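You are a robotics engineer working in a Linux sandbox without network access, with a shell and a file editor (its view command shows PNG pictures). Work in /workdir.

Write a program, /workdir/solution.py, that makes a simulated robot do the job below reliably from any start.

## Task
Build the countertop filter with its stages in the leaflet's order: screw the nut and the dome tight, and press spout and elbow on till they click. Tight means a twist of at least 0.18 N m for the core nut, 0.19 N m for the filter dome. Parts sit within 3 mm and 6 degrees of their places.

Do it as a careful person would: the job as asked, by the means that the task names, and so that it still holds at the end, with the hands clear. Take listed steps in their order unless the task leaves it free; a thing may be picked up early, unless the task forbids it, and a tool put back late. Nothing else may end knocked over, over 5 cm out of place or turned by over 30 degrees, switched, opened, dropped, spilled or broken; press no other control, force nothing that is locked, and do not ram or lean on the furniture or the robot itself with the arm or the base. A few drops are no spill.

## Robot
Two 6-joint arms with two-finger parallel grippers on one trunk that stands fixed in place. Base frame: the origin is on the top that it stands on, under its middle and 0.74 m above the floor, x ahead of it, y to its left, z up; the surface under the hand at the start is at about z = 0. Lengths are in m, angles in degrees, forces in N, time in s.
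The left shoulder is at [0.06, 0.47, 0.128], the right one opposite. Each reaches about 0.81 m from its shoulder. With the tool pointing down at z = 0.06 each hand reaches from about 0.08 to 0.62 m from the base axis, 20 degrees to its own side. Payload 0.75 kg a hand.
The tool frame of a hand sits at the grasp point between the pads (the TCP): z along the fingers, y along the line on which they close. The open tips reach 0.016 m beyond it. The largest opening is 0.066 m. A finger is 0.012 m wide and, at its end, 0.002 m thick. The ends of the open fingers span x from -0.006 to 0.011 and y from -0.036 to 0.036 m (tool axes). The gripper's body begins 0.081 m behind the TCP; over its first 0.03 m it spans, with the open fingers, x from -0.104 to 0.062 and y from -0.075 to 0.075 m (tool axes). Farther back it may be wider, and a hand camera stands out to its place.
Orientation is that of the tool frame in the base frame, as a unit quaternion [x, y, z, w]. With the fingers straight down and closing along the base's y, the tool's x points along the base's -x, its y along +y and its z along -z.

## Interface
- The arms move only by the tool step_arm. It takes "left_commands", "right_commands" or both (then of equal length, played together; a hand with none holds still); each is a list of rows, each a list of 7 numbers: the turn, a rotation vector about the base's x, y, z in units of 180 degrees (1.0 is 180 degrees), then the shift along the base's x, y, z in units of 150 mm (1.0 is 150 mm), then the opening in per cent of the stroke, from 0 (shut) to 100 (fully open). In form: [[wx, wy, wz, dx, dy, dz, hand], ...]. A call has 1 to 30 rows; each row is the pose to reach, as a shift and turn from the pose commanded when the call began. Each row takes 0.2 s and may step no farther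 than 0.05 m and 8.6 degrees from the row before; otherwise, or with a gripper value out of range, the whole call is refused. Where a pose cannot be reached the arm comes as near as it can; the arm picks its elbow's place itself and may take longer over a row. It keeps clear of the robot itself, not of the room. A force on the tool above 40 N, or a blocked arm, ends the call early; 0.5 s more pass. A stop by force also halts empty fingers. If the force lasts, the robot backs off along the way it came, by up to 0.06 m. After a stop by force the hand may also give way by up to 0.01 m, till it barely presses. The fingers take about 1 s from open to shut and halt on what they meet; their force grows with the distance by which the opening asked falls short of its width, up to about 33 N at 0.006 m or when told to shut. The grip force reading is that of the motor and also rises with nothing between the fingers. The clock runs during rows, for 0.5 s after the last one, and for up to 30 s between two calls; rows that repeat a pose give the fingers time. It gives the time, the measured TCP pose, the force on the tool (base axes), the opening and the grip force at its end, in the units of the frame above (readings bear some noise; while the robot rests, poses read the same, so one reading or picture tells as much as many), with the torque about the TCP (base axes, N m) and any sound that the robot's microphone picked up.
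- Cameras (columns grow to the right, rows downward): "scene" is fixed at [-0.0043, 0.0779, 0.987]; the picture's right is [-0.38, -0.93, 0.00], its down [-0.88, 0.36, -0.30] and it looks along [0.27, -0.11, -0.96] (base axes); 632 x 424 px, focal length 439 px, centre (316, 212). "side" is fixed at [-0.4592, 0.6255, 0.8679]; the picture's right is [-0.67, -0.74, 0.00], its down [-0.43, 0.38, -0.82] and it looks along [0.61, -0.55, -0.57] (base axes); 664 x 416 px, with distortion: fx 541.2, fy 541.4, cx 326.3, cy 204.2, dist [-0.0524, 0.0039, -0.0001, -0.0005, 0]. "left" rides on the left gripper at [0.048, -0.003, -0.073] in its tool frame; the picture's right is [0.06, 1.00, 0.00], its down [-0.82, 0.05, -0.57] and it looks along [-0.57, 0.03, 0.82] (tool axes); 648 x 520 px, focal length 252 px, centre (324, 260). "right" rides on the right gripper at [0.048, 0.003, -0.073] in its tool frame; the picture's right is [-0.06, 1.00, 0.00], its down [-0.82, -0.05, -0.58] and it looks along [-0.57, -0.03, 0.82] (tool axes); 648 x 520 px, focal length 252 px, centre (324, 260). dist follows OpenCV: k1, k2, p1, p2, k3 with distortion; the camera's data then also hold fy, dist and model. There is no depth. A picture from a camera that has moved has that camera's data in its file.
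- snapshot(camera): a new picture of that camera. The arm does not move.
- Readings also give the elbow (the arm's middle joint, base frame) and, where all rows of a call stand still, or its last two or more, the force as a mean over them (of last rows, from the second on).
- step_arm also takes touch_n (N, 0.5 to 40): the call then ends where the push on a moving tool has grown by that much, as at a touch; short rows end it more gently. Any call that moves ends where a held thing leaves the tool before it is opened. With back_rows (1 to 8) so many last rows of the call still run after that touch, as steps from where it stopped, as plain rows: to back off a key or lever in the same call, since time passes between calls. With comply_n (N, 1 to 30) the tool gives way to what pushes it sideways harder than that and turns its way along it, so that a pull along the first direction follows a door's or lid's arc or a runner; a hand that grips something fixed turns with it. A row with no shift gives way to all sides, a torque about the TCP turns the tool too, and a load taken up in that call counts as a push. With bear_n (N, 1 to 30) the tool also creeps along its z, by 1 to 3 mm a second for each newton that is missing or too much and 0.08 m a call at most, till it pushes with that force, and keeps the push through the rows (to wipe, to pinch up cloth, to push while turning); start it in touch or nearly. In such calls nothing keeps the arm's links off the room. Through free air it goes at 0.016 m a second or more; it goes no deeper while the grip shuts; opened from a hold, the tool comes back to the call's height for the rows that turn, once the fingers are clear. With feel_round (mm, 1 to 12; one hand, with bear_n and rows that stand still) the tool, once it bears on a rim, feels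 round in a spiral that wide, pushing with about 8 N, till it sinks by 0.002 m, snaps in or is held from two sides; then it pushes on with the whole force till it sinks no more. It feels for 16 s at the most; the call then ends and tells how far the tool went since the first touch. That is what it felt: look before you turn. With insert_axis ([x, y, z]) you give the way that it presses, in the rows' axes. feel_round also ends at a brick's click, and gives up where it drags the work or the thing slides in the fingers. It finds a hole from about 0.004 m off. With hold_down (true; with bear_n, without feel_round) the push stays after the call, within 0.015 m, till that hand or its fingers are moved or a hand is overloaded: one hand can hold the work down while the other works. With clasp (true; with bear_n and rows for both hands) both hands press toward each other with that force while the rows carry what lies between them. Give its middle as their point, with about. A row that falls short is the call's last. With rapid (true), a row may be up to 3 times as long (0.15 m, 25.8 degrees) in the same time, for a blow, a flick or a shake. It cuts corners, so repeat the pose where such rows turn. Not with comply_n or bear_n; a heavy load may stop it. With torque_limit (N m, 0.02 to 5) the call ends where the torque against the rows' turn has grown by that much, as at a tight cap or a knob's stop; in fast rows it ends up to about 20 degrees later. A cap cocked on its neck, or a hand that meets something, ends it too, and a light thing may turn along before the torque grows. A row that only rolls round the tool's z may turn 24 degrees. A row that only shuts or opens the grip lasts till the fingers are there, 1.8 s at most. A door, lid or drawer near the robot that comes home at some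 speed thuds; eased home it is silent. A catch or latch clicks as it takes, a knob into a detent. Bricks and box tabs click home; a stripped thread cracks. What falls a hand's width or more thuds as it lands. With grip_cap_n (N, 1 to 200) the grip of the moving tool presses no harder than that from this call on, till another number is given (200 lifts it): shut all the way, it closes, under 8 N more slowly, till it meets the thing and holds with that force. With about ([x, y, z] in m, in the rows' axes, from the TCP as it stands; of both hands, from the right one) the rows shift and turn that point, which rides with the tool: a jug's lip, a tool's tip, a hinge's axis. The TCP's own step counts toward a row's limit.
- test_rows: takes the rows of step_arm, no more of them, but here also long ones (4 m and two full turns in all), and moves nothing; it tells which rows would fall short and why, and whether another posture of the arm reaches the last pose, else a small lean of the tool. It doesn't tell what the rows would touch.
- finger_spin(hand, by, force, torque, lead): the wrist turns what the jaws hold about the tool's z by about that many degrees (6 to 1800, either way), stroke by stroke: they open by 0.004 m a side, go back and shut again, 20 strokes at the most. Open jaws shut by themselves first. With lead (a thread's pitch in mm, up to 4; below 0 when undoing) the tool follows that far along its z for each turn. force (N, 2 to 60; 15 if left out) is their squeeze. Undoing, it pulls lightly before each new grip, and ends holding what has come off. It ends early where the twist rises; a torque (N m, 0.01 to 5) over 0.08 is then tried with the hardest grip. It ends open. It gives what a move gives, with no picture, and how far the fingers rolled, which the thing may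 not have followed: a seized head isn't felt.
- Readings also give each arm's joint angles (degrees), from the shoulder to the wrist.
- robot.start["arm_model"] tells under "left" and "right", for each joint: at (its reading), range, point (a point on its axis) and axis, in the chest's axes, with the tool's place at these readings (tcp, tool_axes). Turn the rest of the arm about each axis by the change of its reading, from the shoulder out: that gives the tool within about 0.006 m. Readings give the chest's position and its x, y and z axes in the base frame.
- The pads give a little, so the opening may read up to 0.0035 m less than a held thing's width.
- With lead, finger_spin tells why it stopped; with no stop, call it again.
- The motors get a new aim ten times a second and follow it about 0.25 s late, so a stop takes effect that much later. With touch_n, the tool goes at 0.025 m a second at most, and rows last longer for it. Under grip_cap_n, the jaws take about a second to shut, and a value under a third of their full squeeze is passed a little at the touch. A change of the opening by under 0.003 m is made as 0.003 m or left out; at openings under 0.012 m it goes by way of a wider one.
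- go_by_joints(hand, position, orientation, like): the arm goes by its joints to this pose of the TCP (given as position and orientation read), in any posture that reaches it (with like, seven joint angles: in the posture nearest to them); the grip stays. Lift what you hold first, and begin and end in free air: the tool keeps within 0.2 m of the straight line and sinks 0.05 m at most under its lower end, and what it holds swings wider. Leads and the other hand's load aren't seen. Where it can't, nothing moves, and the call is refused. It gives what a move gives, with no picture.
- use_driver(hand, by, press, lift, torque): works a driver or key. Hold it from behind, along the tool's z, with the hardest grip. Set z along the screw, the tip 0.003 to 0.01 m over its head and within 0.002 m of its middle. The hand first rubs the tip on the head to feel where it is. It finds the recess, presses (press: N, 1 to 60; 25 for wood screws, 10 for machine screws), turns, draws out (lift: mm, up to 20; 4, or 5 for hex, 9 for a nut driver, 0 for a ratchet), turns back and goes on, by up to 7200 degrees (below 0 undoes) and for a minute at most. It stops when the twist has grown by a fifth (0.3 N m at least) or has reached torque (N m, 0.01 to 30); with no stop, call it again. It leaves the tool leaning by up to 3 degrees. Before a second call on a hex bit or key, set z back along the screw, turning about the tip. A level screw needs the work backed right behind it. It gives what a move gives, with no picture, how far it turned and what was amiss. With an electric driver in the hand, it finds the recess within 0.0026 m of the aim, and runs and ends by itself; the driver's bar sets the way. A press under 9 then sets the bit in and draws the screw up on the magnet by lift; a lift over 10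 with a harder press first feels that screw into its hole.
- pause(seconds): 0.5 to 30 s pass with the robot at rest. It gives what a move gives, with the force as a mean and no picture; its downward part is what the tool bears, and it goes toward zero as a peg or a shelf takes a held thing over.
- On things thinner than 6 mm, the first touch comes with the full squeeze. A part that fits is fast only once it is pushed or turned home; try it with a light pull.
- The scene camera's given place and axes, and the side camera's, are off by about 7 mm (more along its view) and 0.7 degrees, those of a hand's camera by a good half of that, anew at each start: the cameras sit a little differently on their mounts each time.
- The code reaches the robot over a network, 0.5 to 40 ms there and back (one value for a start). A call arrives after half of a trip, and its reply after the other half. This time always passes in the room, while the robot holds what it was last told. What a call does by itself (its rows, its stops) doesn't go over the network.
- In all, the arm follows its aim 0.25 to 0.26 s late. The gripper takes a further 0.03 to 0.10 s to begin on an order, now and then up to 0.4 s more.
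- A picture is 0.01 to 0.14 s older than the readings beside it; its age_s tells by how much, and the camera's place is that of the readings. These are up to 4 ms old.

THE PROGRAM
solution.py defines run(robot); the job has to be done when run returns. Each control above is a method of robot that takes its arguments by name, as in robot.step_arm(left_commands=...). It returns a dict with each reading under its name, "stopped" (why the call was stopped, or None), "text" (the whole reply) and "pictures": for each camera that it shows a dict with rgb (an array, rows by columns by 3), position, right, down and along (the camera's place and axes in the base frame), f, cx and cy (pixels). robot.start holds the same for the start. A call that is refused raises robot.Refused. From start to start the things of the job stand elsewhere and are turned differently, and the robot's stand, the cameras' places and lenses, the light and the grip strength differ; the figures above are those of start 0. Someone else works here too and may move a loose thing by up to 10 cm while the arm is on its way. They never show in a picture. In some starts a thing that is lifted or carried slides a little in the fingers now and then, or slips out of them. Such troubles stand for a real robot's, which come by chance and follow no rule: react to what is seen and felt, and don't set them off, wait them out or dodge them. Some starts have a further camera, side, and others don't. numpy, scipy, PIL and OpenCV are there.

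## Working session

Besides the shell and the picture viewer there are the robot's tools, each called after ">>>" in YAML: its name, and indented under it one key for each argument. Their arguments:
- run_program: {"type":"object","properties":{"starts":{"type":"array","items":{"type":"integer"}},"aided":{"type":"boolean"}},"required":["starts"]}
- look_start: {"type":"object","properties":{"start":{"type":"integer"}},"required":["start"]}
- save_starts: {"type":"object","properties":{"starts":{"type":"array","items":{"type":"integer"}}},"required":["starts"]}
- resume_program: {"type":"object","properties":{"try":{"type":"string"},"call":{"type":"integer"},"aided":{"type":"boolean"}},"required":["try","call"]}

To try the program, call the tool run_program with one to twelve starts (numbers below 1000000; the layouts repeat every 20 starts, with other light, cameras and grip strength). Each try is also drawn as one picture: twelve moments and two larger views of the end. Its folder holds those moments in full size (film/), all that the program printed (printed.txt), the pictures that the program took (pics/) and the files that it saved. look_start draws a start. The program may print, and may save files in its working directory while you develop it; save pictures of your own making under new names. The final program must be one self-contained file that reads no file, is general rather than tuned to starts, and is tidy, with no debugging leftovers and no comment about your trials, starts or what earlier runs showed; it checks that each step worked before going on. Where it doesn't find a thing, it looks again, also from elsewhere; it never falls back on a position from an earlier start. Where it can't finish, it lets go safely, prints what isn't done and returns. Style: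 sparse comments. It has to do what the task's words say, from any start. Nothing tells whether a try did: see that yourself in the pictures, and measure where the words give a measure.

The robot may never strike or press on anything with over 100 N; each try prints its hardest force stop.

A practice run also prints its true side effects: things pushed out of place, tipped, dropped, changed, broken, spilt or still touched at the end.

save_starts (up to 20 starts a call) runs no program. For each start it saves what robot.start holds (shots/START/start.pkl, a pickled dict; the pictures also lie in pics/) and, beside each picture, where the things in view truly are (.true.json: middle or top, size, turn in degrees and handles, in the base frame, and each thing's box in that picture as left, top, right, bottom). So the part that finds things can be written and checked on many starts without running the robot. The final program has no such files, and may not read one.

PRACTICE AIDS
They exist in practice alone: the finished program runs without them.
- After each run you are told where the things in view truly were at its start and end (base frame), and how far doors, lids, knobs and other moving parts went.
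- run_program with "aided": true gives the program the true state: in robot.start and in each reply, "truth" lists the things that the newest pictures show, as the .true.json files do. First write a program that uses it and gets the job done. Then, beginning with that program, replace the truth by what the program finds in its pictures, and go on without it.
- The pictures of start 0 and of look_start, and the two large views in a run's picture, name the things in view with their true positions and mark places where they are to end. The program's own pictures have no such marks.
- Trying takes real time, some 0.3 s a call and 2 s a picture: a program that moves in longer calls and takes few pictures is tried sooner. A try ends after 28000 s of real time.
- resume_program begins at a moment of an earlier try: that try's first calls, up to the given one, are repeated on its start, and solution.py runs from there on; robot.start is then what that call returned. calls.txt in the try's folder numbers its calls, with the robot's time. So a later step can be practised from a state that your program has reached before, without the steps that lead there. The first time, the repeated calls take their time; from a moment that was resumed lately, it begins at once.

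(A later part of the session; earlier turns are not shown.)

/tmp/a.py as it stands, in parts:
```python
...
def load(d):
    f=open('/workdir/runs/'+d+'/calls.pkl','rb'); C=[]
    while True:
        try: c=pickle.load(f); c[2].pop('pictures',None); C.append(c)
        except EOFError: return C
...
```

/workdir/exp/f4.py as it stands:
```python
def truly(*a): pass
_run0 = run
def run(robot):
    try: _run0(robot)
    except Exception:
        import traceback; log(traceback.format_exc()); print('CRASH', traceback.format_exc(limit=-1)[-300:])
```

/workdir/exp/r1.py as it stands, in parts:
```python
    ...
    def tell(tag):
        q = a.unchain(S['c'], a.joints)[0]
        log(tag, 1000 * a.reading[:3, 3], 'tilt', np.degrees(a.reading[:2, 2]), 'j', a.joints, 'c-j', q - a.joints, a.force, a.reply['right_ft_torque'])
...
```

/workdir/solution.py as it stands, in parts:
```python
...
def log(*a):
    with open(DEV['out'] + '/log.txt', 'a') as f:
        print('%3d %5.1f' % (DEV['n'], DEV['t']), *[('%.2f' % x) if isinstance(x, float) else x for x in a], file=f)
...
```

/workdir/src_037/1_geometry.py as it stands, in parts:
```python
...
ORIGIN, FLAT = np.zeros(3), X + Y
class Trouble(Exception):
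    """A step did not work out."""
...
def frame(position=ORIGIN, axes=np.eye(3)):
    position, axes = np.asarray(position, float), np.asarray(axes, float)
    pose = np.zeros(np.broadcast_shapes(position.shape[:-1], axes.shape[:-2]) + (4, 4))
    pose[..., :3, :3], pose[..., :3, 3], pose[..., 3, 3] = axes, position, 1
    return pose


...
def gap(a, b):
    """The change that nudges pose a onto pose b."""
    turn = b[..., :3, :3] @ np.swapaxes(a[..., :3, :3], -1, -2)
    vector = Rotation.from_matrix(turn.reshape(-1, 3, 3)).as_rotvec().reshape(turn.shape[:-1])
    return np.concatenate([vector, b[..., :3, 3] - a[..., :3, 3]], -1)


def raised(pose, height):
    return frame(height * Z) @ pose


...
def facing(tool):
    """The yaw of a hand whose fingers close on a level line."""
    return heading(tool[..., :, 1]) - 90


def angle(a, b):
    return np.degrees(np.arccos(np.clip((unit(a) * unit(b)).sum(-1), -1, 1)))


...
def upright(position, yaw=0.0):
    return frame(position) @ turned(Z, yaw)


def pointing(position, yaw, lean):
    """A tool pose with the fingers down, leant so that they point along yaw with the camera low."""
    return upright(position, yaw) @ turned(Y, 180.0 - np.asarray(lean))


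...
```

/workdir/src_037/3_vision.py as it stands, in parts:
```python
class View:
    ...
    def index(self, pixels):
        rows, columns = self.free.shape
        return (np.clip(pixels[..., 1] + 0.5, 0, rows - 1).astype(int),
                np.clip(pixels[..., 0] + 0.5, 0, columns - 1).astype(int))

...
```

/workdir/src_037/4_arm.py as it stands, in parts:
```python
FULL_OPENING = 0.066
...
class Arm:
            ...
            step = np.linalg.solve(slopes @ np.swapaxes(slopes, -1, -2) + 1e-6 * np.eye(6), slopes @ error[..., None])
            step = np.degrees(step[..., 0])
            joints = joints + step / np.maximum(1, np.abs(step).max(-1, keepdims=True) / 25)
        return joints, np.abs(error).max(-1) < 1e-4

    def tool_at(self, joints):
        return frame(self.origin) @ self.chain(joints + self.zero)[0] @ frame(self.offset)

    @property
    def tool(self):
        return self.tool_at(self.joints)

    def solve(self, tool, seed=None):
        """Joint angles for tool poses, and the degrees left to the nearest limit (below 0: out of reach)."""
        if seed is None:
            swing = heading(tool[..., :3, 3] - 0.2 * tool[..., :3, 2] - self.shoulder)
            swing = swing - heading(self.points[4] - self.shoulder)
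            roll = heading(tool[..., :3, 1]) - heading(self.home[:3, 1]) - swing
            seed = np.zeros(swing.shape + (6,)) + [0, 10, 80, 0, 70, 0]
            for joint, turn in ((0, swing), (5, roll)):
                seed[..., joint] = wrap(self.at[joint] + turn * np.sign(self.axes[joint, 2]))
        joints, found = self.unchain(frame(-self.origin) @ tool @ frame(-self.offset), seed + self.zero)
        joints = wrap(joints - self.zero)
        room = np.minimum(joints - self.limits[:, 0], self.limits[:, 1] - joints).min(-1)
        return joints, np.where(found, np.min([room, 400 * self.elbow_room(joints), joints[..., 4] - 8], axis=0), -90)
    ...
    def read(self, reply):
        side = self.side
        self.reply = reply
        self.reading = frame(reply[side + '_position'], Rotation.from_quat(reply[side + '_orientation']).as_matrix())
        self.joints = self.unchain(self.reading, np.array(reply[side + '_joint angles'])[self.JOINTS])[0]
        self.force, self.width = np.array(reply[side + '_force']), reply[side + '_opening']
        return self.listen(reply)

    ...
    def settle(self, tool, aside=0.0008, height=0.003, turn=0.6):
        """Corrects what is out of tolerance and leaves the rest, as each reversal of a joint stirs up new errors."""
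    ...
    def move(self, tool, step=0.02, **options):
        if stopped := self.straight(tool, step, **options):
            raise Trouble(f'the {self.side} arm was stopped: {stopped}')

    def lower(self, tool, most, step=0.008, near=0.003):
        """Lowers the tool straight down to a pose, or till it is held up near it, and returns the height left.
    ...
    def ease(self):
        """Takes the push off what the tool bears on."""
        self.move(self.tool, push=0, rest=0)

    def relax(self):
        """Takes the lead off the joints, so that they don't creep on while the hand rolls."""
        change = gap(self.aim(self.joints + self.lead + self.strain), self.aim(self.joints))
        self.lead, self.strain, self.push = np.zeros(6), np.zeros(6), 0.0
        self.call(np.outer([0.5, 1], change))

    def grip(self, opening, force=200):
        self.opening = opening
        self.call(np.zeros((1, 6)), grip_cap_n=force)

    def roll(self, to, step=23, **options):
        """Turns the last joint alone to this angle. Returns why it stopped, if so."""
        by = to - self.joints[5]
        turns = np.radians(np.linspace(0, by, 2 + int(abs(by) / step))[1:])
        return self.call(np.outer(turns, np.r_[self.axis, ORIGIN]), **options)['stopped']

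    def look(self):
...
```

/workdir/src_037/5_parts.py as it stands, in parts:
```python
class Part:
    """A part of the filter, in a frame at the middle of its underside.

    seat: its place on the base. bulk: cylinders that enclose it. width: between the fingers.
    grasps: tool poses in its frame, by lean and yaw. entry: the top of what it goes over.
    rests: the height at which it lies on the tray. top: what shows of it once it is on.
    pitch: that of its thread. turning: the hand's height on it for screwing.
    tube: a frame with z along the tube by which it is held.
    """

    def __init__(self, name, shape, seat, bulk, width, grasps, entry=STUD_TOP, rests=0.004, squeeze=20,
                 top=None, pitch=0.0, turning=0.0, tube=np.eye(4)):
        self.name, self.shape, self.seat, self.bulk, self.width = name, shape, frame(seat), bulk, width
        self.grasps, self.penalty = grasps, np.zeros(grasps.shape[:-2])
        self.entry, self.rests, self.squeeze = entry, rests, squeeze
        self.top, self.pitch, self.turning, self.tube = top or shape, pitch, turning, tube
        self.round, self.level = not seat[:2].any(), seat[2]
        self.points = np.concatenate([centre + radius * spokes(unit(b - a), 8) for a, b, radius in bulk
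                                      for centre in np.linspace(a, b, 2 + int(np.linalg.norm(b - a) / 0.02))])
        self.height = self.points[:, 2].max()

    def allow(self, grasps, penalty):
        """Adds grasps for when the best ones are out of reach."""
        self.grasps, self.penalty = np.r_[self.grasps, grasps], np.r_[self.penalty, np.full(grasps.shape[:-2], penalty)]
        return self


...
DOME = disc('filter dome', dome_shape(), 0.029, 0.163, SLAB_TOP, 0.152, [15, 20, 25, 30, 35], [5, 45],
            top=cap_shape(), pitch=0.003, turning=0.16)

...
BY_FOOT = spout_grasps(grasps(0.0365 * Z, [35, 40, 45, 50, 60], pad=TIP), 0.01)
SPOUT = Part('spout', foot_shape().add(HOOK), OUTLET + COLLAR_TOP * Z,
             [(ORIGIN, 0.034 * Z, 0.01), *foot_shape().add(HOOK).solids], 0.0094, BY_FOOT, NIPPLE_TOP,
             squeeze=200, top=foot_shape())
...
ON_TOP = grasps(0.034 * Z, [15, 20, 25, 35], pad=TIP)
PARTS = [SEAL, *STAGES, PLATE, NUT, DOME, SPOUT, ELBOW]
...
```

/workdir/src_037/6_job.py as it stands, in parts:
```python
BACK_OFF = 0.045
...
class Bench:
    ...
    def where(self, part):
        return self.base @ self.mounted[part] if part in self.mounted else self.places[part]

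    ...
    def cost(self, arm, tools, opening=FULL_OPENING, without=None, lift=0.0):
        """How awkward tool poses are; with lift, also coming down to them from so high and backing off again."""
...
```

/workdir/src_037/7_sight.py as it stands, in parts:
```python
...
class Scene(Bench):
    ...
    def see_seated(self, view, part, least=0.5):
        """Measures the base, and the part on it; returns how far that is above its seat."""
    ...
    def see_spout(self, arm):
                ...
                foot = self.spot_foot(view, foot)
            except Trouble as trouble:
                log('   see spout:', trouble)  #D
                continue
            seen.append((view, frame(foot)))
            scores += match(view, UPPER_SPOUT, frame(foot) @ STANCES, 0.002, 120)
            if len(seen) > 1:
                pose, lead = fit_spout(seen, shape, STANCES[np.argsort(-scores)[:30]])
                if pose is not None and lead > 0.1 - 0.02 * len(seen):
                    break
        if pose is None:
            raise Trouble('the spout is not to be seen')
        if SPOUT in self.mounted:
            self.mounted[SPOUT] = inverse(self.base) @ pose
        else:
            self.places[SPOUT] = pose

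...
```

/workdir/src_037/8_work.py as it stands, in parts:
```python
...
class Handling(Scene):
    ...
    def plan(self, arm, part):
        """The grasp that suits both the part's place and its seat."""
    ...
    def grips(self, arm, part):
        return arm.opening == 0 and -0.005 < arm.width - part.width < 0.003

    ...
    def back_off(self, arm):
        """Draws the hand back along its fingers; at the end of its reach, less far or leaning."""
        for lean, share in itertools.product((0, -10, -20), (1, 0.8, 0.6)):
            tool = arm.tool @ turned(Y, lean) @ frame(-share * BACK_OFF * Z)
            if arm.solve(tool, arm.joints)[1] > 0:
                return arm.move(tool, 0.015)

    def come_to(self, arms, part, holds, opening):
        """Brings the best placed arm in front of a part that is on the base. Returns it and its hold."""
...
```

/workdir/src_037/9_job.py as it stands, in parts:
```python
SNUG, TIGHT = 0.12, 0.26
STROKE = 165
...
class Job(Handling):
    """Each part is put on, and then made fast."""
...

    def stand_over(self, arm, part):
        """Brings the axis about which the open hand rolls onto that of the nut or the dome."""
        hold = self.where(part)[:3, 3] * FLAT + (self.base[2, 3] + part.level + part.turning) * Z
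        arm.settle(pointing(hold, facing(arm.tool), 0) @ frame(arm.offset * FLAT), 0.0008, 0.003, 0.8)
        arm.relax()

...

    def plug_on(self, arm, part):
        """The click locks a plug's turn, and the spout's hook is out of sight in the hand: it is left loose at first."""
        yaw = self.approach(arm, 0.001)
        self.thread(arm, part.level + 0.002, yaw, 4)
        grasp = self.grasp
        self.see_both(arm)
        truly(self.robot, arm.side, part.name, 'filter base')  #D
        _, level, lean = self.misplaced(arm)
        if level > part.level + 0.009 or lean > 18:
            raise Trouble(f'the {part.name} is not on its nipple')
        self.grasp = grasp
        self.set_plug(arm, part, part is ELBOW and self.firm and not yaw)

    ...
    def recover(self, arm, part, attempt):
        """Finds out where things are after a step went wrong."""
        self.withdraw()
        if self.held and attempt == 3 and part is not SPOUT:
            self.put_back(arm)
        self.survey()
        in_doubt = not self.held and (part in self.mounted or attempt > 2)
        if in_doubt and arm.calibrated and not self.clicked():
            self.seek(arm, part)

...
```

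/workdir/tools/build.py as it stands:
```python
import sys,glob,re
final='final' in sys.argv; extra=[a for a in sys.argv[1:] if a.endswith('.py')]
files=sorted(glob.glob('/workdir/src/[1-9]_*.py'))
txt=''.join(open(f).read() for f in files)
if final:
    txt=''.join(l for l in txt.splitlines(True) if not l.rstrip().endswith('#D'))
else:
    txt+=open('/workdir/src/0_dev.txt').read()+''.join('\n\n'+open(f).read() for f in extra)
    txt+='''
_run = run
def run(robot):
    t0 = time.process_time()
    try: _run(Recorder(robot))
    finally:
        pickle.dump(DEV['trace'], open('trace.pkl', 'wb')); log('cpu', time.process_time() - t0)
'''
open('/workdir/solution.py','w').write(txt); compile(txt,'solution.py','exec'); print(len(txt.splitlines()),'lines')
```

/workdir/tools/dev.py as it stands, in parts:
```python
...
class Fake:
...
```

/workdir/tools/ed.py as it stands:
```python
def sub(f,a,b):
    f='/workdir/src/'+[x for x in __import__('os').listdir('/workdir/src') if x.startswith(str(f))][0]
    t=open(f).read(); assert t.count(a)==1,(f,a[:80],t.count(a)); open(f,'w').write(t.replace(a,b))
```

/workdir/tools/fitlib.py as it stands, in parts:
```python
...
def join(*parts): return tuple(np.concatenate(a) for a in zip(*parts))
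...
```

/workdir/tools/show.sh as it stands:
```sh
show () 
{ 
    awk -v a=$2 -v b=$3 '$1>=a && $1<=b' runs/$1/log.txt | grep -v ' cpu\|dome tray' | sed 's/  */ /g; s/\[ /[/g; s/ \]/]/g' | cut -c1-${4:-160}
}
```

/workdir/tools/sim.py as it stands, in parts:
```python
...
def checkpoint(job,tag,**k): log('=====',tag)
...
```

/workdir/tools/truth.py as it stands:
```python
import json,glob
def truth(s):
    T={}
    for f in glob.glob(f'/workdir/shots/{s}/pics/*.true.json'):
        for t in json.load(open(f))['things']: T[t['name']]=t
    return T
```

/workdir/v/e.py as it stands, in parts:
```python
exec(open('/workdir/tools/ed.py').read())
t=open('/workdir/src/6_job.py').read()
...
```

```bash
cd /workdir; . tools/show.sh; show 037_start50 556 700 190 | grep -v travel | head -70
```

```text
556 870.2 ===== spout
558 873.7 spot inlet elbow q 0.69 n 49 c 0.68 [271.78 -385.68 3.98] tilt [0.03 -0.12] yaw 94.4
560 875.8 see spout: the spout is not to be seen
564 884.5 spot spout q 0.80 n 170 c 0.77 [396.12 -391.9 3.94] tilt [-2.52 0.19] yaw -92.6 hook 0.88 lead 0.19 [-91.34 -92.57]
564 884.5 plan spout [209] 5.00 24.86
564 884.5 TROUBLE there is no room to grasp the spout
568 895.4 base [406.57 -60.17 0.2] 53.36 [0.66, 0.66, 0.25]
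568 895.4 inlet elbow [278. -394.] 0.32
568 895.4 ===== spout
570 907.8 spot inlet elbow q 0.93 n 76 c 0.64 [275.1 -401.95 3.5] tilt [-0.03 -0.04] yaw -92.7
574 913.3 spot spout q 0.91 n 163 c 0.73 [395.96 -391.57 3.88] tilt [-2.63 -0.14] yaw -91.3 hook 0.77 lead 0.26 [-92.19 -91.33]
574 913.3 plan spout [209] 5.00 24.85
574 913.3 TROUBLE there is no room to grasp the spout
580 925.2 base [406.61 -60.29 0.] 53.41 [0.66, 0.67, 0.35]
580 925.2 inlet elbow [278. -394.] 0.32
580 925.2 ===== spout
582 938.1 spot inlet elbow q 0.95 n 79 c 0.63 [275.07 -401.89 3.31] tilt [-0.07 -0.] yaw -92.1
586 943.5 spot spout q 0.88 n 163 c 0.62 [395.73 -391.59 4.14] tilt [-2.45 -0.05] yaw -91.2 hook 0.72 lead 0.22 [-91.44 -91.2]
586 943.5 plan spout [209] 5.00 24.86
586 943.5 TROUBLE there is no room to grasp the spout
592 955.0 base [406.59 -60.15 0.] 53.31 [0.67, 0.67, 0.56]
592 955.0 inlet elbow [278. -394.] 0.32
594 969.3 base q 0.77 n 605 c 0.09 [406.82 -60.42 -0.36] tilt [0.02 -0.03] yaw 52.1 moved [0.23 -0.27 -0.36]
594 969.3 seated q 0.23 n 119 c 0.45 [460.73 -23.68 31.29] tilt [0.47 0.55] yaw 52.1 off [0.03 0.13 2.25] [-0.55 0.47 -0.]
594 969.3 seek: the spout is not to be seen on the base
596 973.2 base q 0.74 n 680 c 0.08 [406.75 -60.67 0.13] tilt [-0.01 -0.01] yaw 52.0 moved [-0.07 -0.24 0.49]
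596 973.2 seated q 0.57 n 119 c 0.19 [460.7 -26.35 25.97] tilt [-2.83 -2.43] yaw 52.0 off [0.02 -2.23 -3.56] [2.43 -2.84 0.]
598 976.0 base q 0.73 n 655 c 0.07 [406.48 -60.64 0.28] tilt [0.01 -0.12] yaw 52.1 moved [-0.27 0.02 0.14]
600 979.0 base q 0.77 n 645 c 0.08 [406.53 -61.16 0.89] tilt [-0.08 0.38] yaw 52.2 moved [0.05 -0.52 0.61]
600 979.0 spot spout q 0.55 n 163 c 0.21 [460.02 -27.98 29.7] tilt [-0.17 -0.73] yaw 175.2 hook 0.39 lead 0.05 [172.91 175.17]
602 986.7 base q 0.69 n 626 c 0.09 [407.7 -60.94 0.15] tilt [-0.08 -0.02] yaw 52.9 moved [1.17 0.22 -0.73]
602 986.7 spot spout q 0.49 n 170 c 0.63 [458.73 -23.01 29.93] tilt [4.49 0.64] yaw 178.5 hook 0.36 lead 0.02 [179.35 179.18 178.48]
604 998.9 base q 0.72 n 731 c 0.08 [406.8 -60.86 0.83] tilt [-0.26 0.48] yaw 52.1 moved [-0.89 0.08 0.68]
604 998.9 spot spout q 0.46 n 165 c 0.25 [460.89 -25.54 30.51] tilt [5.54 1.37] yaw 179.1 hook 0.33 lead 0.04 [179.42 179.88 179.22 179.1]
604 998.9 see spout: the right arm finds no place to look from
606 1005.9 base q 0.74 n 648 c 0.09 [406.54 -62.01 1.31] tilt [0.08 0.01] yaw 52.3 moved [-0.26 -1.14 0.48]
606 1005.9 spot spout q 0.39 n 161 c 0.31 [460.35 -27. 30.38] tilt [3.45 1.24] yaw -178.6 hook 0.33 lead 0.03 [179.42 179.88 179.22 179.1 -178.57]
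606 1005.9 TROUBLE the spout is not to be seen
610 1019.1 base [406.67 -60.28 0.] 53.38 [0.67, 0.67, 0.36]
610 1019.1 inlet elbow [278. -394.] 0.31
612 1033.7 base q 0.76 n 607 c 0.09 [406.68 -60.58 -0.28] tilt [0.06 0.05] yaw 52.1 moved [0.01 -0.3 -0.28]
612 1033.7 seated q 0.22 n 119 c 0.39 [460.06 -23.84 30.7] tilt [-0.1 0.25] yaw 52.1 off [-0.48 0.09 1.58] [-0.25 -0.1 -0.]
612 1033.7 seek: the spout is not to be seen on the base
614 1037.5 base q 0.76 n 679 c 0.08 [406.35 -60.53 0.11] tilt [-0.12 0.09] yaw 52.1 moved [-0.33 0.05 0.39]
614 1037.5 seated q 0.56 n 121 c 0.26 [459.92 -26.2 25.85] tilt [-0.03 -2.4] yaw 52.0 off [-0.33 -2.27 -3.66] [2.4 -0.03 0.01]
616 1040.3 base q 0.76 n 653 c 0.08 [406.67 -60.94 0.24] tilt [0. 0.05] yaw 52.1 moved [0.32 -0.42 0.13]
618 1043.2 base q 0.74 n 646 c 0.08 [406.44 -60.57 -0.11] tilt [-0.01 -0.14] yaw 52.1 moved [-0.23 0.37 -0.35]
618 1043.2 spot spout q 0.45 n 163 c 0.19 [459.89 -25.39 29.49] tilt [1.13 4.03] yaw 178.5 hook 0.43 lead 0.01 [176.51 178.45]
620 1051.0 base q 0.69 n 629 c 0.09 [406.84 -60.09 0.42] tilt [-0.02 -0.14] yaw 52.1 moved [0.4 0.48 0.53]
620 1051.0 spot spout q 0.47 n 171 c 0.59 [459.14 -23.51 30.33] tilt [2.1 1.48] yaw 177.6 hook 0.39 lead 0.03 [176.68 176.78 177.64]
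622 1062.4 base q 0.70 n 714 c 0.09 [406.77 -60.76 0.89] tilt [-0.22 0.48] yaw 52.2 moved [-0.07 -0.67 0.47]
622 1062.4 spot spout q 0.43 n 166 c 0.23 [460.74 -25.58 30.45] tilt [3.81 2.37] yaw 177.4 hook 0.38 lead 0.04 [176.68 176.78 177.64 177.4]
622 1062.4 see spout: the right arm finds no place to look from
624 1070.3 base q 0.74 n 687 c 0.09 [406.42 -60.69 0.89] tilt [-0.15 0.55] yaw 51.8 moved [-0.35 0.08 -0.]
624 1070.3 spot spout q 0.37 n 161 c 0.30 [460.36 -25.96 30.11] tilt [4.18 0.52] yaw -178.0 hook 0.34 lead 0.02 [-178.52 -177.9 -179.44 -178.14 -178.03]
624 1070.3 TROUBLE the spout is not to be seen
628 1083.7 base [406.6 -60.23 0.] 53.27 [0.66, 0.67, 0.58]
628 1083.7 inlet elbow [278. -394.] 0.31
630 1097.4 base q 0.74 n 607 c 0.09 [406.41 -60.28 -0.39] tilt [0.12 0.05] yaw 52.1 moved [-0.19 -0.05 -0.39]
630 1097.4 seated q 0.23 n 119 c 0.41 [459.94 -23.23 33.15] tilt [0.13 0.39] yaw 52.1 off [-0.34 0.42 4.13] [-0.39 0.13 0.]
630 1097.4 seek: the spout is not to be seen on the base
632 1100.8 base q 0.77 n 676 c 0.08 [406.68 -60.81 0.23] tilt [-0.09 0.21] yaw 52.1 moved [0.27 -0.52 0.62]
632 1100.8 seated q 0.52 n 120 c 0.21 [460.25 -26.36 26.07] tilt [0.96 -3.04] yaw 52.1 off [-0.28 -2.21 -3.57] [3.04 0.96 0.]
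634 1103.8 base q 0.72 n 652 c 0.08 [406.56 -60.39 0.07] tilt [0.03 -0.07] yaw 52.1 moved [-0.12 0.42 -0.17]
636 1106.6 base q 0.76 n 647 c 0.08 [406.41 -60.9 0.61] tilt [-0.1 0.3] yaw 52.1 moved [-0.15 -0.51 0.54]
636 1106.6 spot spout q 0.53 n 163 c 0.19 [459.86 -27.87 29.35] tilt [-0.06 0.69] yaw 174.9 hook 0.42 lead 0.01 [173.78 174.92]
638 1114.4 base q 0.70 n 640 c 0.09 [406.69 -60.12 0.37] tilt [0.32 -0.39] yaw 52.3 moved [0.29 0.78 -0.24]
638 1114.4 spot spout q 0.48 n 171 c 0.58 [458.67 -23.06 30.09] tilt [2.65 1.21] yaw 177.5 hook 0.40 lead 0.02 [176.8 178.19 177.54]
640 1122.6 base q 0.73 n 727 c 0.08 [406.68 -60.88 1.05] tilt [-0.26 0.48] yaw 52.1 moved [-0.01 -0.75 0.68]
640 1122.6 spot spout q 0.40 n 162 c 0.22 [460.53 -25.72 30.75] tilt [3.51 2.55] yaw 174.0 hook 0.37 lead 0.03 [176.8 178.19 177.54 173.99]
```

```bash
cd /workdir; for p in spout "inlet elbow"; do for d in runs/03[457]*; do awk -v p="===== $p" 'index($0,"=====") {f=index($0,p)>0} f' $d/log.txt | grep "seated q" | sed 's/.*seated q \([0-9.]*\).*off \[\([^]]*\)\].*/\1 \2/' | awk -v d=$d '{print $4, $1, d}'; done | sort -n | head -7 | tr '\n' ';'; echo; done
python3 - <<'E'
exec(open('/workdir/tools/ed.py').read())
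s=open('/workdir/src/9_job.py').read()
a=s.index('    def stand_over'); b=s.index('    def plug_on')
new='''    def on_axis(self, arm, part):
        """The pose in which the hand holds the nut or the dome, and rolls about its axis."""
        return pointing(self.where(part)[:3, 3] + part.turning * Z, facing(arm.tool), 0) @ frame(arm.offset * FLAT)

    def headroom(self, arm, part):
        """How far the hand can rise from there, up to where the fingers are well clear of the part."""
        rises = np.linspace(0, part.height + 0.026 - part.turning, 9)
        return rises[arm.solve(raised(self.on_axis(arm, part), rises[:, None]))[1] > 3].max(initial=-1)

    def rise(self, arm, part):
        arm.settle(raised(self.on_axis(arm, part), max(self.headroom(arm, part), 0)), 0.0015, 0.004, 1)

    def straddle(self, arm, part):
        """Lowers the open fingers to either side of the part, and sees that they stay there when the arm relaxes."""
        for _ in range(3):
            self.rise(arm, part)
            goal = self.on_axis(arm, part)
            if arm.lower(goal, 4) < 0.004:
                arm.settle(goal, 0.001, 0.002, 0.8)
                arm.relax()
                if (np.abs(gap(arm.tool, goal)[3:]) < 0.003).all():
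                    return
            log('   straddle again', 1000 * gap(arm.tool, goal)[3:])  #D
            arm.ease()
        raise Trouble(f'the fingers do not get round the {part.name}')

    def turn(self, arm, part, to, step, twist):
        """One stroke clockwise, pushing down so that the base stays put. Returns whether the twist stopped it."""
        opening = arm.opening
        self.straddle(arm, part)
        arm.grip(0)
        tell(arm, 'grip')  #D
        if not self.grips(arm, part):
            raise Trouble(f'the fingers did not close on the {part.name}')
        arm.move(arm.tool, push=12 if twist == TIGHT else 9)
        tell(arm, 'push')  #D
        stopped = arm.roll(to, step, torque_limit=twist)
        tell(arm, 'turned')  #D
        arm.relax()
        arm.grip(opening)
        truly(self.robot, arm.side, part.name, 'filter base')  #D
        return 'torque' in (stopped or '')

    def tighten(self, arm, part):
        """Turns in long strokes till the part seats, then slowly up to the twist. The hand turns back above it."""
        if self.headroom(left := self.arms['left'], part) > self.headroom(arm, part):
            self.back_off(arm)
            arm, _ = self.come_to([left], part, part.grasps, min(part.width + 0.028, FULL_OPENING))
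        snug = tight = False
        for _ in range(18):
            above = self.see_seated(arm.look(), part)
            self.rise(arm, part)
            snug, tight = snug and above < 0.002, tight and above < 0.002
            if tight or not snug or arm.spin > STROKE - 40:
                arm.relax()
                arm.roll(0 if tight or snug else -STROKE)
            if tight:
                return self.back_off(arm)
            if snug:
                checkpoint(self, part.name + ' snug')  #D
                snug = tight = self.turn(arm, part, arm.spin + 40, 2, TIGHT)
            else:
                snug = self.turn(arm, part, STROKE, 11.5 if above < part.pitch + 0.001 else 23, SNUG)
        raise Trouble(f'the {part.name} does not get tight')

'''
open('/workdir/src/9_job.py','w').write(s[:a]+new+s[b:])
sub(4,'''    def roll(self, to, step=23, **options):
        """Turns the last joint alone to this angle. Returns why it stopped, if so."""
        by = to - self.joints[5]
''','''    @property
    def spin(self):
        """The last joint's angle, counted clockwise as seen from behind the hand."""
        return self.joints[5] * np.sign(self.axes[5] @ self.home[:3, 2])

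    def roll(self, to, step=23, **options):
        """Turns the last joint alone to this spin. Returns why it stopped, if so."""
        by = to - self.spin
''')
sub(5,'turning=0.16)','turning=0.1665)')
sub(5,"turning: the hand's height on it for screwing.","turning: the hand's height on it for screwing.")
sub(7,"lead > 0.1 - 0.02 * len(seen)","lead > (0.2 if SPOUT in self.mounted else 0.12) - 0.03 * len(seen)")
E
grep -n "def raised" -A2 src/1*
```

```text
-6.82 0.75 runs/034_start29;-5.24 0.78 runs/034_start21;-4.9 0.76 runs/034_start23;-3.95 0.76 runs/034_start39;-3.82 0.70 runs/034_start29;-3.71 0.66 runs/034_start22;-3.66 0.56 runs/037_start50;
-15.47 0.45 runs/034_start29;-10.34 0.56 runs/034_start29;-7.51 0.38 runs/034_start29;-6.97 0.31 runs/034_start29;-5.74 0.26 runs/034_start29;-4. 0.57 runs/034_start29;-1.54 0.85 runs/035_start29;
66:def raised(pose, height):
67-    return frame(height * Z) @ pose
68-
```

```bash
cd /workdir; python3 - <<'E'
exec(open('/workdir/tools/ed.py').read())
sub(9,"(part in self.mounted or attempt > 2)","(part in self.mounted or part.round and attempt > 2)")
E
timeout 560 python3 tools/sim.py 3 16 4 10 12 2 2>&1 | cut -c1-250; awk '/===== core nut above/{f=1} /===== spout/{f=0} f' v/sim3.txt | grep -v "lower\|misplaced" | sed 's/  */ /g' | cut -c1-140 | head -90
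```

```text
3 calls 398 t 711 cpu 43 tight ['D357:34', 'D376:39', 'D388:43'] plans 3.07 9.16 []
16 calls 387 t 685 cpu 34 tight ['D341:62', 'D366:15'] plans 6.23 2.33 []
4 calls 394 t 690 cpu 49 tight ['D343:23', 'D349:0.01', 'D349:48', 'D360:12'] plans 5.81 2.26 []
10 calls 387 t 688 cpu 28 tight ['D343:46', 'D367:15'] plans 10.08 2.65 []
12 calls 389 t 688 cpu 45 tight ['D368:41', 'D379:33'] plans 3.39 4.40 []
2 calls 392 t 691 cpu 62 tight ['382 -10.1', 'D371:35', 'D382:0.01', 'D382:45'] plans 3.50 5.45 []
192 364.4 ===== core nut above
199 372.6 settle 1 [ 0.03 -0.01 -0.01] [-0. -0. -0.]
201 375.8 settle 0 [-0.1 -0.35 -0.01] [-0.07 -0. 0. ]
204 379.8 settle 0 [0.01 0. 0. ] [-0.01 -0.02 0. ]
206 381.6 grip [213.99 47. 177. ] tilt [-0.02 0.01] j5 -164.8 [0 0 0] [0, 0, 0] w 27.4 push 0.0
207 383.2 push [213.94 46.81 170.24] tilt [-0.26 -0.81] j5 -164.8 [0 0 0] [0, 0, 0] w 27.4 push 4.8
208 386.8 turned [213.94 46.68 169.46] tilt [-0.28 -0.94] j5 164.7 [0 0 0] [0, 0, 0] w 27.4 push 4.8
211 390.0 settle 1 [ 0.02 0.19 -0.8 ] [ 0.81 -0.24 -0. ]
213 394.6 settle 0 [ 0.01 0.01 -2.4 ] [ 0.56 -0.19 0. ]
216 398.6 settle 0 [0.01 0. 0. ] [-0.01 -0.02 0. ]
218 400.4 grip [213.99 47. 176.99] tilt [-0.02 0.01] j5 -164.7 [0 0 0] [0, 0, 0] w 27.4 push 0.0
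219 402.0 push [213.94 46.81 170.24] tilt [-0.26 -0.8 ] j5 -164.7 [0 0 0] [0, 0, 0] w 27.4 push 4.8
220 405.6 turned [213.94 46.68 169.46] tilt [-0.28 -0.94] j5 164.7 [0 0 0] [0, 0, 0] w 27.4 push 4.8
223 408.8 settle 1 [ 0.02 0.19 -0.8 ] [ 0.81 -0.24 -0. ]
225 413.4 settle 0 [ 0. 0.01 -2.41] [ 0.56 -0.19 0. ]
228 417.4 settle 0 [0.01 0. 0. ] [-0.01 -0.02 0. ]
230 419.2 grip [213.99 47. 176.99] tilt [-0.02 0.01] j5 -164.7 [0 0 0] [0, 0, 0] w 27.4 push 0.0
231 420.8 push [213.94 46.81 170.24] tilt [-0.26 -0.8 ] j5 -164.7 [0 0 0] [0, 0, 0] w 27.4 push 4.8
232 424.4 turned [213.94 46.68 169.46] tilt [-0.28 -0.94] j5 164.7 [0 0 0] [0, 0, 0] w 27.4 push 4.8
235 427.4 settle 1 [ 0.02 0.2 -0.79] [ 0.81 -0.24 -0. ]
237 430.6 ===== core nut snug
237 430.6 settle 0 [ 0.23 0.66 -0.81] [ 0.9 -0.27 -0. ]
240 434.6 settle 0 [ 0.04 -0.01 0. ] [-0. -0.01 0. ]
242 436.4 grip [213.96 47.01 171. ] tilt [-0.01 0. ] j5 0.3 [0 0 0] [0, 0, 0] w 27.4 push 0.0
243 438.2 push [213.8 46.47 159.41] tilt [-0.42 -1.39] j5 0.3 [0 0 0] [0, 0, 0] w 27.4 push 4.8
244 443.0 turned [213.83 46.37 159.25] tilt [-0.41 -1.44] j5 40.0 [0 0 0] [0, 0, 0] w 27.4 push 4.8
247 446.2 settle 1 [ 0.14 0.54 -0.17] [-0.04 0.03 0.01]
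250 449.8 ===== filter dome
250 449.8 travel right [ 309.63 -188.97 286.75] margin 32.5 [ 57.45 105.57] 10
251 452.6 plan filter dome [ 2 11] 0.00 0.64
251 452.6 travel right [ 334.55 -161.5 192.88] margin 4.0 [105.53 8.97] 8
253 456.0 settle 1 [-0.01 0.02 0.01] [ 0.01 -0. 0. ]
256 460.0 settle 0 [-0.01 0. 0. ] [0. 0. 0.]
257 460.8 gripped 57.00 0
258 462.2 travel right [194.55 -0.72 340.21] margin 4.0 [29.01 17.95] 15
260 467.8 settle 1 [ 0. 0.01 -0.01] [-0.01 -0. 0. ]
260 467.8 ===== filter dome above
283 498.8 come to filter dome left [0.02]
283 498.8 travel right [ 199.9 -460. 288. ] margin 4.0 [23.42 25. ] 24
284 504.4 travel left [213.24 49.08 235.01] margin 4.0 [74.48 26.87] 20
286 510.4 settle 1 [0.12 0.05 0. ] [ 0.01 -0.04 -0. ]
288 513.6 settle 0 [0.08 0.27 0. ] [-0.01 -0.04 0. ]
291 517.8 settle 0 [0.16 0.06 0.01] [ 0.01 -0.03 -0. ]
293 519.6 grip [213.84 46.94 195.49] tilt [-0.03 -0.01] j5 164.8 [0 0 0] [0, 0, 0] w 57.0 push 0.0
294 521.2 push [213.62 47.54 191.07] tilt [-0.26 0.61] j5 164.8 [0 0 0] [0, 0, 0] w 57.0 push 5.4
295 524.8 turned [213.58 47.64 190.57] tilt [-0.32 0.71] j5 -164.7 [0 0 0] [0, 0, 0] w 57.0 push 5.4
298 528.0 settle 1 [ 0.38 -0.53 -0.48] [-0.61 -0.28 0. ]
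300 532.6 settle 0 [ 0.44 -0.71 -0.49] [-0.66 -0.28 0. ]
303 536.8 settle 0 [0.15 0.07 0.11] [-0. -0.04 -0. ]
305 538.6 grip [213.85 46.93 195.39] tilt [-0.04 0. ] j5 164.7 [0 0 0] [0, 0, 0] w 57.0 push 0.0
306 540.2 push [213.63 47.53 190.97] tilt [-0.26 0.63] j5 164.7 [0 0 0] [0, 0, 0] w 57.0 push 5.4
307 543.8 turned [213.59 47.62 190.47] tilt [-0.32 0.72] j5 -164.7 [0 0 0] [0, 0, 0] w 57.0 push 5.4
310 547.0 settle 1 [ 0.38 -0.52 -0.48] [-0.62 -0.29 0. ]
312 551.6 settle 0 [ 0.43 -0.7 -0.49] [-0.67 -0.28 0. ]
315 555.8 settle 0 [0.15 0.07 0.11] [-0. -0.04 -0. ]
317 557.6 grip [213.85 46.93 195.39] tilt [-0.04 0. ] j5 164.7 [0 0 0] [0, 0, 0] w 57.0 push 0.0
318 559.2 push [213.63 47.53 190.96] tilt [-0.26 0.63] j5 164.7 [0 0 0] [0, 0, 0] w 57.0 push 5.4
319 562.8 turned [213.59 47.62 190.47] tilt [-0.32 0.72] j5 -164.7 [0 0 0] [0, 0, 0] w 57.0 push 5.4
322 565.8 settle 1 [ 0.38 -0.52 -0.48] [-0.62 -0.29 0. ]
324 569.0 ===== filter dome snug
324 569.0 settle 0 [ 0.41 -0.75 -0.49] [-0.61 -0.27 0. ]
327 573.2 settle 0 [ 0.12 0.04 -0.02] [ 0.02 -0.04 -0. ]
329 575.0 grip [213.88 46.96 190.52] tilt [-0.04 -0.02] j5 -0.3 [0 0 0] [0, 0, 0] w 57.0 push 0.0
330 576.8 push [213.5 47.99 182.42] tilt [-0.45 1.11] j5 -0.3 [0 0 0] [0, 0, 0] w 57.0 push 5.4
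331 581.6 turned [213.48 48.01 182.34] tilt [-0.49 1.12] j5 -40.0 [0 0 0] [0, 0, 0] w 57.0 push 5.4
334 584.8 settle 1 [ 0.51 -0.97 -0.08] [ 0.05 -0.06 0.01]
337 588.6 travel left [199.9 460. 288. ] margin 30.2 [55.21 74.46] 20
```

```bash
cd /workdir; cat > tools/pert.py <<'E'
exec(open('/workdir/tools/dev.py').read())
LOG=[]
def log(*a): LOG.append(a)
for s in [int(a) for a in sys.argv[1:]] or range(20):
    T=truth(s); st=pickle.load(open('/workdir/shots/%d/start.pkl'%s,'rb')); out=[]
    for dx,dy,dyaw in ((0,0,0),(12,0,0),(0,12,0),(-12,0,0),(0,-12,0),(0,0,-18),(0,0,10),(10,6,-15)):
        job=Job(Fake(st)); b=T['filter base']; job.base=upright([b['centre'][0]+dx/1000,b['centre'][1]+dy/1000,0],b['yaw']+dyaw)
        job.far=max(t['centre'][0] for n,t in T.items() if n in [p.name for p in PARTS if p is not SPOUT])+0.07
        for p in PARTS[:-2]: job.mounted[p]=p.seat
        for p in PARTS[-2:]:
            t=T.get(p.name) or dict(centre=[0.42,-0.39,0],yaw=-90)
            job.places[p]=upright(t['centre'][:2]+[p.rests],t['yaw'])@frame(0.0256*Y if p is SPOUT else 0.009*X)
        R,Lf=job.arms['right'],job.arms['left']; c=[]
        for p in PARTS[-2:]:
            try: job.plan(R,p)
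            except Trouble: pass
            c.append(LOG[-1][-1]); job.places.pop(p); job.mounted[p]=p.seat
            holds,op=(BY_FOOT,p.width+0.02) if p is SPOUT else (ON_TOP,0.006)
            c.append(min(job.cost(a,job.where(p)@holds.reshape(-1,4,4),op,p,BACK_OFF).min() for a in (R,Lf)))
        out.append('/'.join('%.0f'%min(x,99) for x in c))
    print(s,' '.join('%-12s'%o for o in out),flush=True)
E
(python3 tools/pert.py 0 1 2 3 4 5 6 7 8 9 > v/p1.txt 2>&1 &  python3 tools/pert.py 10 11 12 13 14 15 16 17 18 19 > v/p2.txt 2>&1; wait); cat v/p1.txt v/p2.txt
```

```text
Still running in the background as job /tmp/bash_jobs.1000/e8659b0d984a (pid 16470).
```

```bash
cd /workdir; cat v/p1.txt v/p2.txt
```

```text
0 7/1/2/1      6/1/2/1      7/1/2/1      7/1/2/1      6/1/2/1      4/1/2/1      6/1/2/1      4/1/2/0     
1 7/1/10/1     7/1/11/1     7/1/10/1     7/1/7/1      7/1/9/1      7/1/7/1      6/2/7/1      7/1/9/1     
2 3/1/5/0      4/1/5/0      4/1/6/0      3/1/7/1      3/1/5/1      3/1/6/0      4/1/11/1     3/1/6/0     
3 3/1/9/0      3/1/5/0      3/1/9/0      3/1/10/0     3/1/9/0      3/1/10/0     3/1/9/0      3/1/10/0    
4 6/1/2/0      6/1/2/0      7/1/2/0      6/1/2/0      5/1/2/0      11/1/3/0     5/1/2/0      11/1/3/0    
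5 6/1/3/1      6/1/3/0      6/1/3/0      6/1/3/1      5/1/3/1      7/1/3/1      5/1/3/1      8/1/3/1     
6 4/1/8/1      4/1/9/1      4/1/9/1      4/2/8/0      4/2/8/0      4/2/6/1      4/1/8/0      4/2/7/1     
7 4/2/5/1      4/2/5/1      4/2/5/1      4/2/4/1      4/2/4/1      4/1/3/1      4/2/5/1      4/2/4/1     
8 10/2/4/1     10/2/4/1     10/2/5/1     9/1/4/1      9/1/3/1      6/1/5/0      10/2/3/1     7/1/5/0     
9 4/1/2/1      4/1/2/1      4/1/2/1      4/1/2/1      4/1/2/1      4/1/2/0      4/1/2/1      4/1/2/0     
10 10/2/3/0     12/3/3/0     11/2/3/0     10/2/3/0     10/2/3/0     10/4/2/0     11/2/3/0     10/4/2/0    
11 4/1/3/1      4/1/3/1      4/1/3/1      4/1/3/1      4/1/3/1      4/1/2/1      4/1/3/1      4/1/2/1     
12 3/1/4/0      3/1/4/0      3/1/5/0      3/1/5/0      3/1/4/0      3/1/6/0      4/1/5/0      3/1/6/0     
13 7/2/3/0      9/2/3/0      8/2/3/0      7/2/3/0      7/2/3/0      7/2/2/1      11/2/3/0     8/2/2/1     
14 9/1/3/0      9/1/3/0      9/1/3/0      9/1/3/0      9/1/3/1      9/1/3/1      9/1/3/0      9/1/3/0     
15 4/1/3/1      4/1/3/1      4/1/3/1      4/1/3/1      4/1/3/1      4/1/2/1      4/2/3/1      4/1/2/1     
16 6/1/2/0      6/1/2/0      7/1/2/0      6/1/2/0      5/1/2/0      12/1/3/0     5/1/2/0      12/1/2/0    
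17 4/1/4/1      4/1/4/1      4/1/4/1      4/1/3/1      4/1/4/1      4/1/3/1      4/1/5/1      4/1/3/1     
18 4/1/4/0      5/1/4/0      5/1/4/0      4/1/5/0      4/1/4/0      4/1/5/0      5/1/3/0      4/1/5/0     
19 5/1/6/1      5/1/7/1      5/1/6/1      5/1/4/1      5/1/5/1      5/1/4/1      5/1/6/1      5/1/4/1     
```

```bash
cd /workdir; python3 tools/build.py exp/f4.py; cp -r src src_038; python3 -m py_compile solution.py
```

```text
1879 lines
```

>>> run_program:
  starts: [63,70,56,60]

```text
start 63: the program ran to its end; ended at 1378 s after 842 calls; force stops 0; side effects: none; picture: runs/038_start63/film.png
truly, at the start (base frame, m): filter base middle [0.214, 0.047, 0.082], turned -37.0 degrees; core seal middle [0.235, 0.295, 0.014], turned 90.0 degrees; sediment stage middle [0.285, 0.23, 0.014], turned 90.0 degrees; alloy stage middle [0.195, 0.36, 0.014], turned 90.0 degrees; carbon stage middle [0.355, 0.295, 0.014], turned 90.0 degrees; mineral stage middle [0.195, 0.23, 0.014], turned 90.0 degrees; stone stage middle [0.285, 0.36, 0.014], turned 90.0 degrees; pressure plate middle [0.182, -0.144, 0.016], turned 89.0 degrees; core nut middle [0.18, -0.209, 0.011], turned -91.0 degrees; filter dome middle [0.336, -0.161, 0.086], turned -91.0 degrees; spout middle [0.306, -0.271, 0.075], turned -91.0 degrees; inlet elbow middle [0.214, -0.275, 0.021], turned -91.0 degrees; red tea towel middle [0.286, 0.525, 0.022], its own corners [[0.327, 0.507, 0.001], [0.381, 0.438, 0.044], [0.226, 0.501, 0.001], [0.287, 0.642, 0.001]], 21% lying open; stage tray middle [0.28, 0.295, 0.007], turned -90.0 degrees; dome tray middle [0.265, -0.21, 0.016], turned -91.0 degrees; countertop filter leaflet middle [0.54, 0.104, 0.133], turned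 -89.0 degrees
truly, at the end (base frame, m): filter base middle [0.222, 0.05, 0.082], turned -42.0 degrees; core seal middle [0.222, 0.051, 0.04], turned 66.0 degrees; sediment stage middle [0.223, 0.051, 0.052], turned 85.0 degrees; alloy stage middle [0.223, 0.051, 0.072], turned 145.0 degrees; carbon stage middle [0.223, 0.05, 0.092], turned -106.0 degrees; mineral stage middle [0.223, 0.051, 0.112], turned 165.0 degrees; stone stage middle [0.223, 0.051, 0.132], turned 154.0 degrees; pressure plate middle [0.223, 0.05, 0.146], turned 83.0 degrees; core nut middle [0.222, 0.05, 0.157], turned -139.0 degrees; filter dome middle [0.222, 0.05, 0.106], turned -45.0 degrees; spout middle [0.239, -0.025, 0.102], turned -41.0 degrees; inlet elbow middle [0.182, 0.112, 0.047], turned -41.0 degrees; red tea towel middle [0.286, 0.525, 0.022], its own corners [[0.327, 0.507, 0.001], [0.381, 0.438, 0.044], [0.226, 0.501, 0.001], [0.287, 0.642, 0.001]], 21% lying open; stage tray middle [0.28, 0.295, 0.007], turned -90.0 degrees; dome tray middle [0.266, -0.211, 0.016], turned -91.0 degrees

start 70: the program ran to its end; ended at 1160 s after 721 calls; force stops 0; side effects: none; picture: runs/038_start70/film.png
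truly, at the start (base frame, m): filter base middle [0.366, -0.062, 0.082], turned 30.0 degrees; core seal middle [0.285, 0.195, 0.014], turned 90.0 degrees; sediment stage middle [0.335, 0.13, 0.014], turned 90.0 degrees; alloy stage middle [0.245, 0.26, 0.014], turned 90.0 degrees; carbon stage middle [0.405, 0.195, 0.014], turned 90.0 degrees; mineral stage middle [0.245, 0.13, 0.014], turned 90.0 degrees; stone stage middle [0.335, 0.26, 0.014], turned 90.0 degrees; pressure plate middle [0.237, -0.252, 0.016], turned 88.0 degrees; core nut middle [0.235, -0.317, 0.011], turned -92.0 degrees; filter dome middle [0.391, -0.271, 0.086], turned -92.0 degrees; spout middle [0.36, -0.381, 0.075], turned -91.0 degrees; inlet elbow middle [0.268, -0.384, 0.021], turned -92.0 degrees; stage tray middle [0.33, 0.195, 0.007], turned -90.0 degrees; countertop filter leaflet middle [0.592, -0.049, 0.133], turned -89.0 degrees; dome tray middle [0.32, -0.319, 0.016], turned -92.0 degrees; red tea towel middle [0.336, 0.425, 0.022], its own corners [[0.376, 0.407, 0.001], [0.431, 0.338, 0.044], [0.276, 0.401, 0.001], [0.336, 0.542, 0.001]], 21% lying open
truly, at the end (base frame, m): filter base middle [0.365, -0.061, 0.082], turned 30.0 degrees; core seal middle [0.365, -0.061, 0.04], turned -170.0 degrees; sediment stage middle [0.365, -0.061, 0.052], turned -164.0 degrees; alloy stage middle [0.365, -0.061, 0.072], turned -161.0 degrees; carbon stage middle [0.365, -0.062, 0.092], turned -47.0 degrees; mineral stage middle [0.365, -0.061, 0.112], turned -136.0 degrees; stone stage middle [0.365, -0.061, 0.132], turned -61.0 degrees; pressure plate middle [0.365, -0.061, 0.146], turned 94.0 degrees; core nut middle [0.365, -0.061, 0.157], turned -106.0 degrees; filter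 dome middle [0.365, -0.061, 0.106], turned -17.0 degrees; spout middle [0.442, -0.07, 0.102], turned 31.0 degrees; inlet elbow middle [0.293, -0.079, 0.047], turned 29.0 degrees; red tea towel middle [0.336, 0.425, 0.022], its own corners [[0.376, 0.407, 0.001], [0.431, 0.338, 0.044], [0.276, 0.401, 0.001], [0.336, 0.542, 0.001]], 21% lying open; dome tray middle [0.319, -0.32, 0.016], turned -92.0 degrees; stage tray middle [0.33, 0.196, 0.007], turned -90.0 degrees

start 56: the program ran to its end; ended at 1152 s after 717 calls; force stops 0; side effects: none; picture: runs/038_start56/film.png
truly, at the start (base frame, m): filter base middle [0.375, -0.056, 0.082], turned 97.0 degrees; core seal middle [0.287, 0.183, 0.014], turned 90.0 degrees; sediment stage middle [0.337, 0.118, 0.014], turned 90.0 degrees; alloy stage middle [0.247, 0.248, 0.014], turned 90.0 degrees; carbon stage middle [0.407, 0.183, 0.014], turned 90.0 degrees; mineral stage middle [0.247, 0.118, 0.014], turned 90.0 degrees; stone stage middle [0.337, 0.248, 0.014], turned 90.0 degrees; pressure plate middle [0.23, -0.252, 0.016], turned 90.0 degrees; core nut middle [0.229, -0.317, 0.011], turned -90.0 degrees; filter dome middle [0.385, -0.269, 0.086], turned -90.0 degrees; spout middle [0.356, -0.379, 0.075], turned -90.0 degrees; inlet elbow middle [0.264, -0.384, 0.021], turned -90.0 degrees; stage tray middle [0.332, 0.183, 0.007], turned -90.0 degrees; dome tray middle [0.314, -0.318, 0.016], turned -90.0 degrees; red tea towel middle [0.336, 0.425, 0.022], its own corners [[0.376, 0.407, 0.001], [0.431, 0.338, 0.044], [0.276, 0.401, 0.001], [0.336, 0.542, 0.001]], 21% lying open; countertop filter leaflet middle [0.59, 0.019, 0.133], turned -89.0 degrees
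truly, at the end (base frame, m): filter base middle [0.37, -0.058, 0.082], turned 100.0 degrees; core seal middle [0.371, -0.057, 0.04], turned -57.0 degrees; sediment stage middle [0.371, -0.057, 0.052], turned -41.0 degrees; alloy stage middle [0.37, -0.058, 0.072], turned -37.0 degrees; carbon stage middle [0.37, -0.058, 0.092], turned -47.0 degrees; mineral stage middle [0.37, -0.058, 0.112], turned -41.0 degrees; stone stage middle [0.37, -0.058, 0.132], turned -57.0 degrees; pressure plate middle [0.37, -0.058, 0.146], turned 94.0 degrees; core nut middle [0.37, -0.058, 0.157], turned -91.0 degrees; filter dome middle [0.37, -0.058, 0.106], turned -6.0 degrees; spout middle [0.405, 0.012, 0.102], turned 101.0 degrees; inlet elbow middle [0.363, -0.131, 0.047], turned 100.0 degrees; red tea towel middle [0.336, 0.425, 0.022], its own corners [[0.376, 0.407, 0.001], [0.431, 0.338, 0.044], [0.276, 0.401, 0.001], [0.336, 0.542, 0.001]], 21% lying open; dome tray middle [0.314, -0.318, 0.016], turned -90.0 degrees; stage tray middle [0.332, 0.183, 0.007], turned -90.0 degrees

start 60: the program ran to its end; ended at 1099 s after 699 calls; force stops 0; side effects: none; picture: runs/038_start60/film.png
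truly, at the start (base frame, m): filter base middle [0.24, -0.061, 0.082], turned 132.0 degrees; core seal middle [0.297, 0.189, 0.014], turned 87.0 degrees; sediment stage middle [0.344, 0.121, 0.014], turned 87.0 degrees; alloy stage middle [0.261, 0.256, 0.014], turned 87.0 degrees; carbon stage middle [0.417, 0.182, 0.014], turned 87.0 degrees; mineral stage middle [0.254, 0.126, 0.014], turned 87.0 degrees; stone stage middle [0.351, 0.251, 0.014], turned 87.0 degrees; pressure plate middle [0.216, -0.244, 0.016], turned 93.0 degrees; core nut middle [0.219, -0.309, 0.011], turned -87.0 degrees; filter dome middle [0.371, -0.25, 0.086], turned -87.0 degrees; spout middle [0.349, -0.362, 0.075], turned -87.0 degrees; inlet elbow middle [0.258, -0.373, 0.021], turned -87.0 degrees; stage tray middle [0.342, 0.186, 0.007], turned -93.0 degrees; countertop filter leaflet middle [0.595, -0.055, 0.133], turned -90.0 degrees; dome tray middle [0.304, -0.304, 0.016], turned -87.0 degrees; red tea towel middle [0.336, 0.425, 0.022], its own corners [[0.376, 0.407, 0.001], [0.431, 0.338, 0.044], [0.276, 0.401, 0.001], [0.336, 0.542, 0.001]], 21% lying open
truly, at the end (base frame, m): filter base middle [0.238, -0.061, 0.082], turned 133.0 degrees; core seal middle [0.237, -0.061, 0.04], turned -35.0 degrees; sediment stage middle [0.238, -0.062, 0.052], turned -52.0 degrees; alloy stage middle [0.238, -0.061, 0.072], turned -53.0 degrees; carbon stage middle [0.238, -0.061, 0.092], turned -61.0 degrees; mineral stage middle [0.238, -0.061, 0.112], turned -53.0 degrees; stone stage middle [0.238, -0.061, 0.132], turned -73.0 degrees; pressure plate middle [0.238, -0.061, 0.146], turned 106.0 degrees; core nut middle [0.238, -0.061, 0.157], turned -75.0 degrees; filter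 dome middle [0.238, -0.061, 0.106], turned -32.0 degrees; spout middle [0.23, 0.015, 0.102], turned 131.0 degrees; inlet elbow middle [0.272, -0.127, 0.047], turned 134.0 degrees; red tea towel middle [0.336, 0.425, 0.022], its own corners [[0.376, 0.407, 0.001], [0.431, 0.338, 0.044], [0.276, 0.401, 0.001], [0.336, 0.542, 0.001]], 21% lying open; dome tray middle [0.303, -0.305, 0.016], turned -87.0 degrees; stage tray middle [0.342, 0.187, 0.007], turned -93.0 degrees
```

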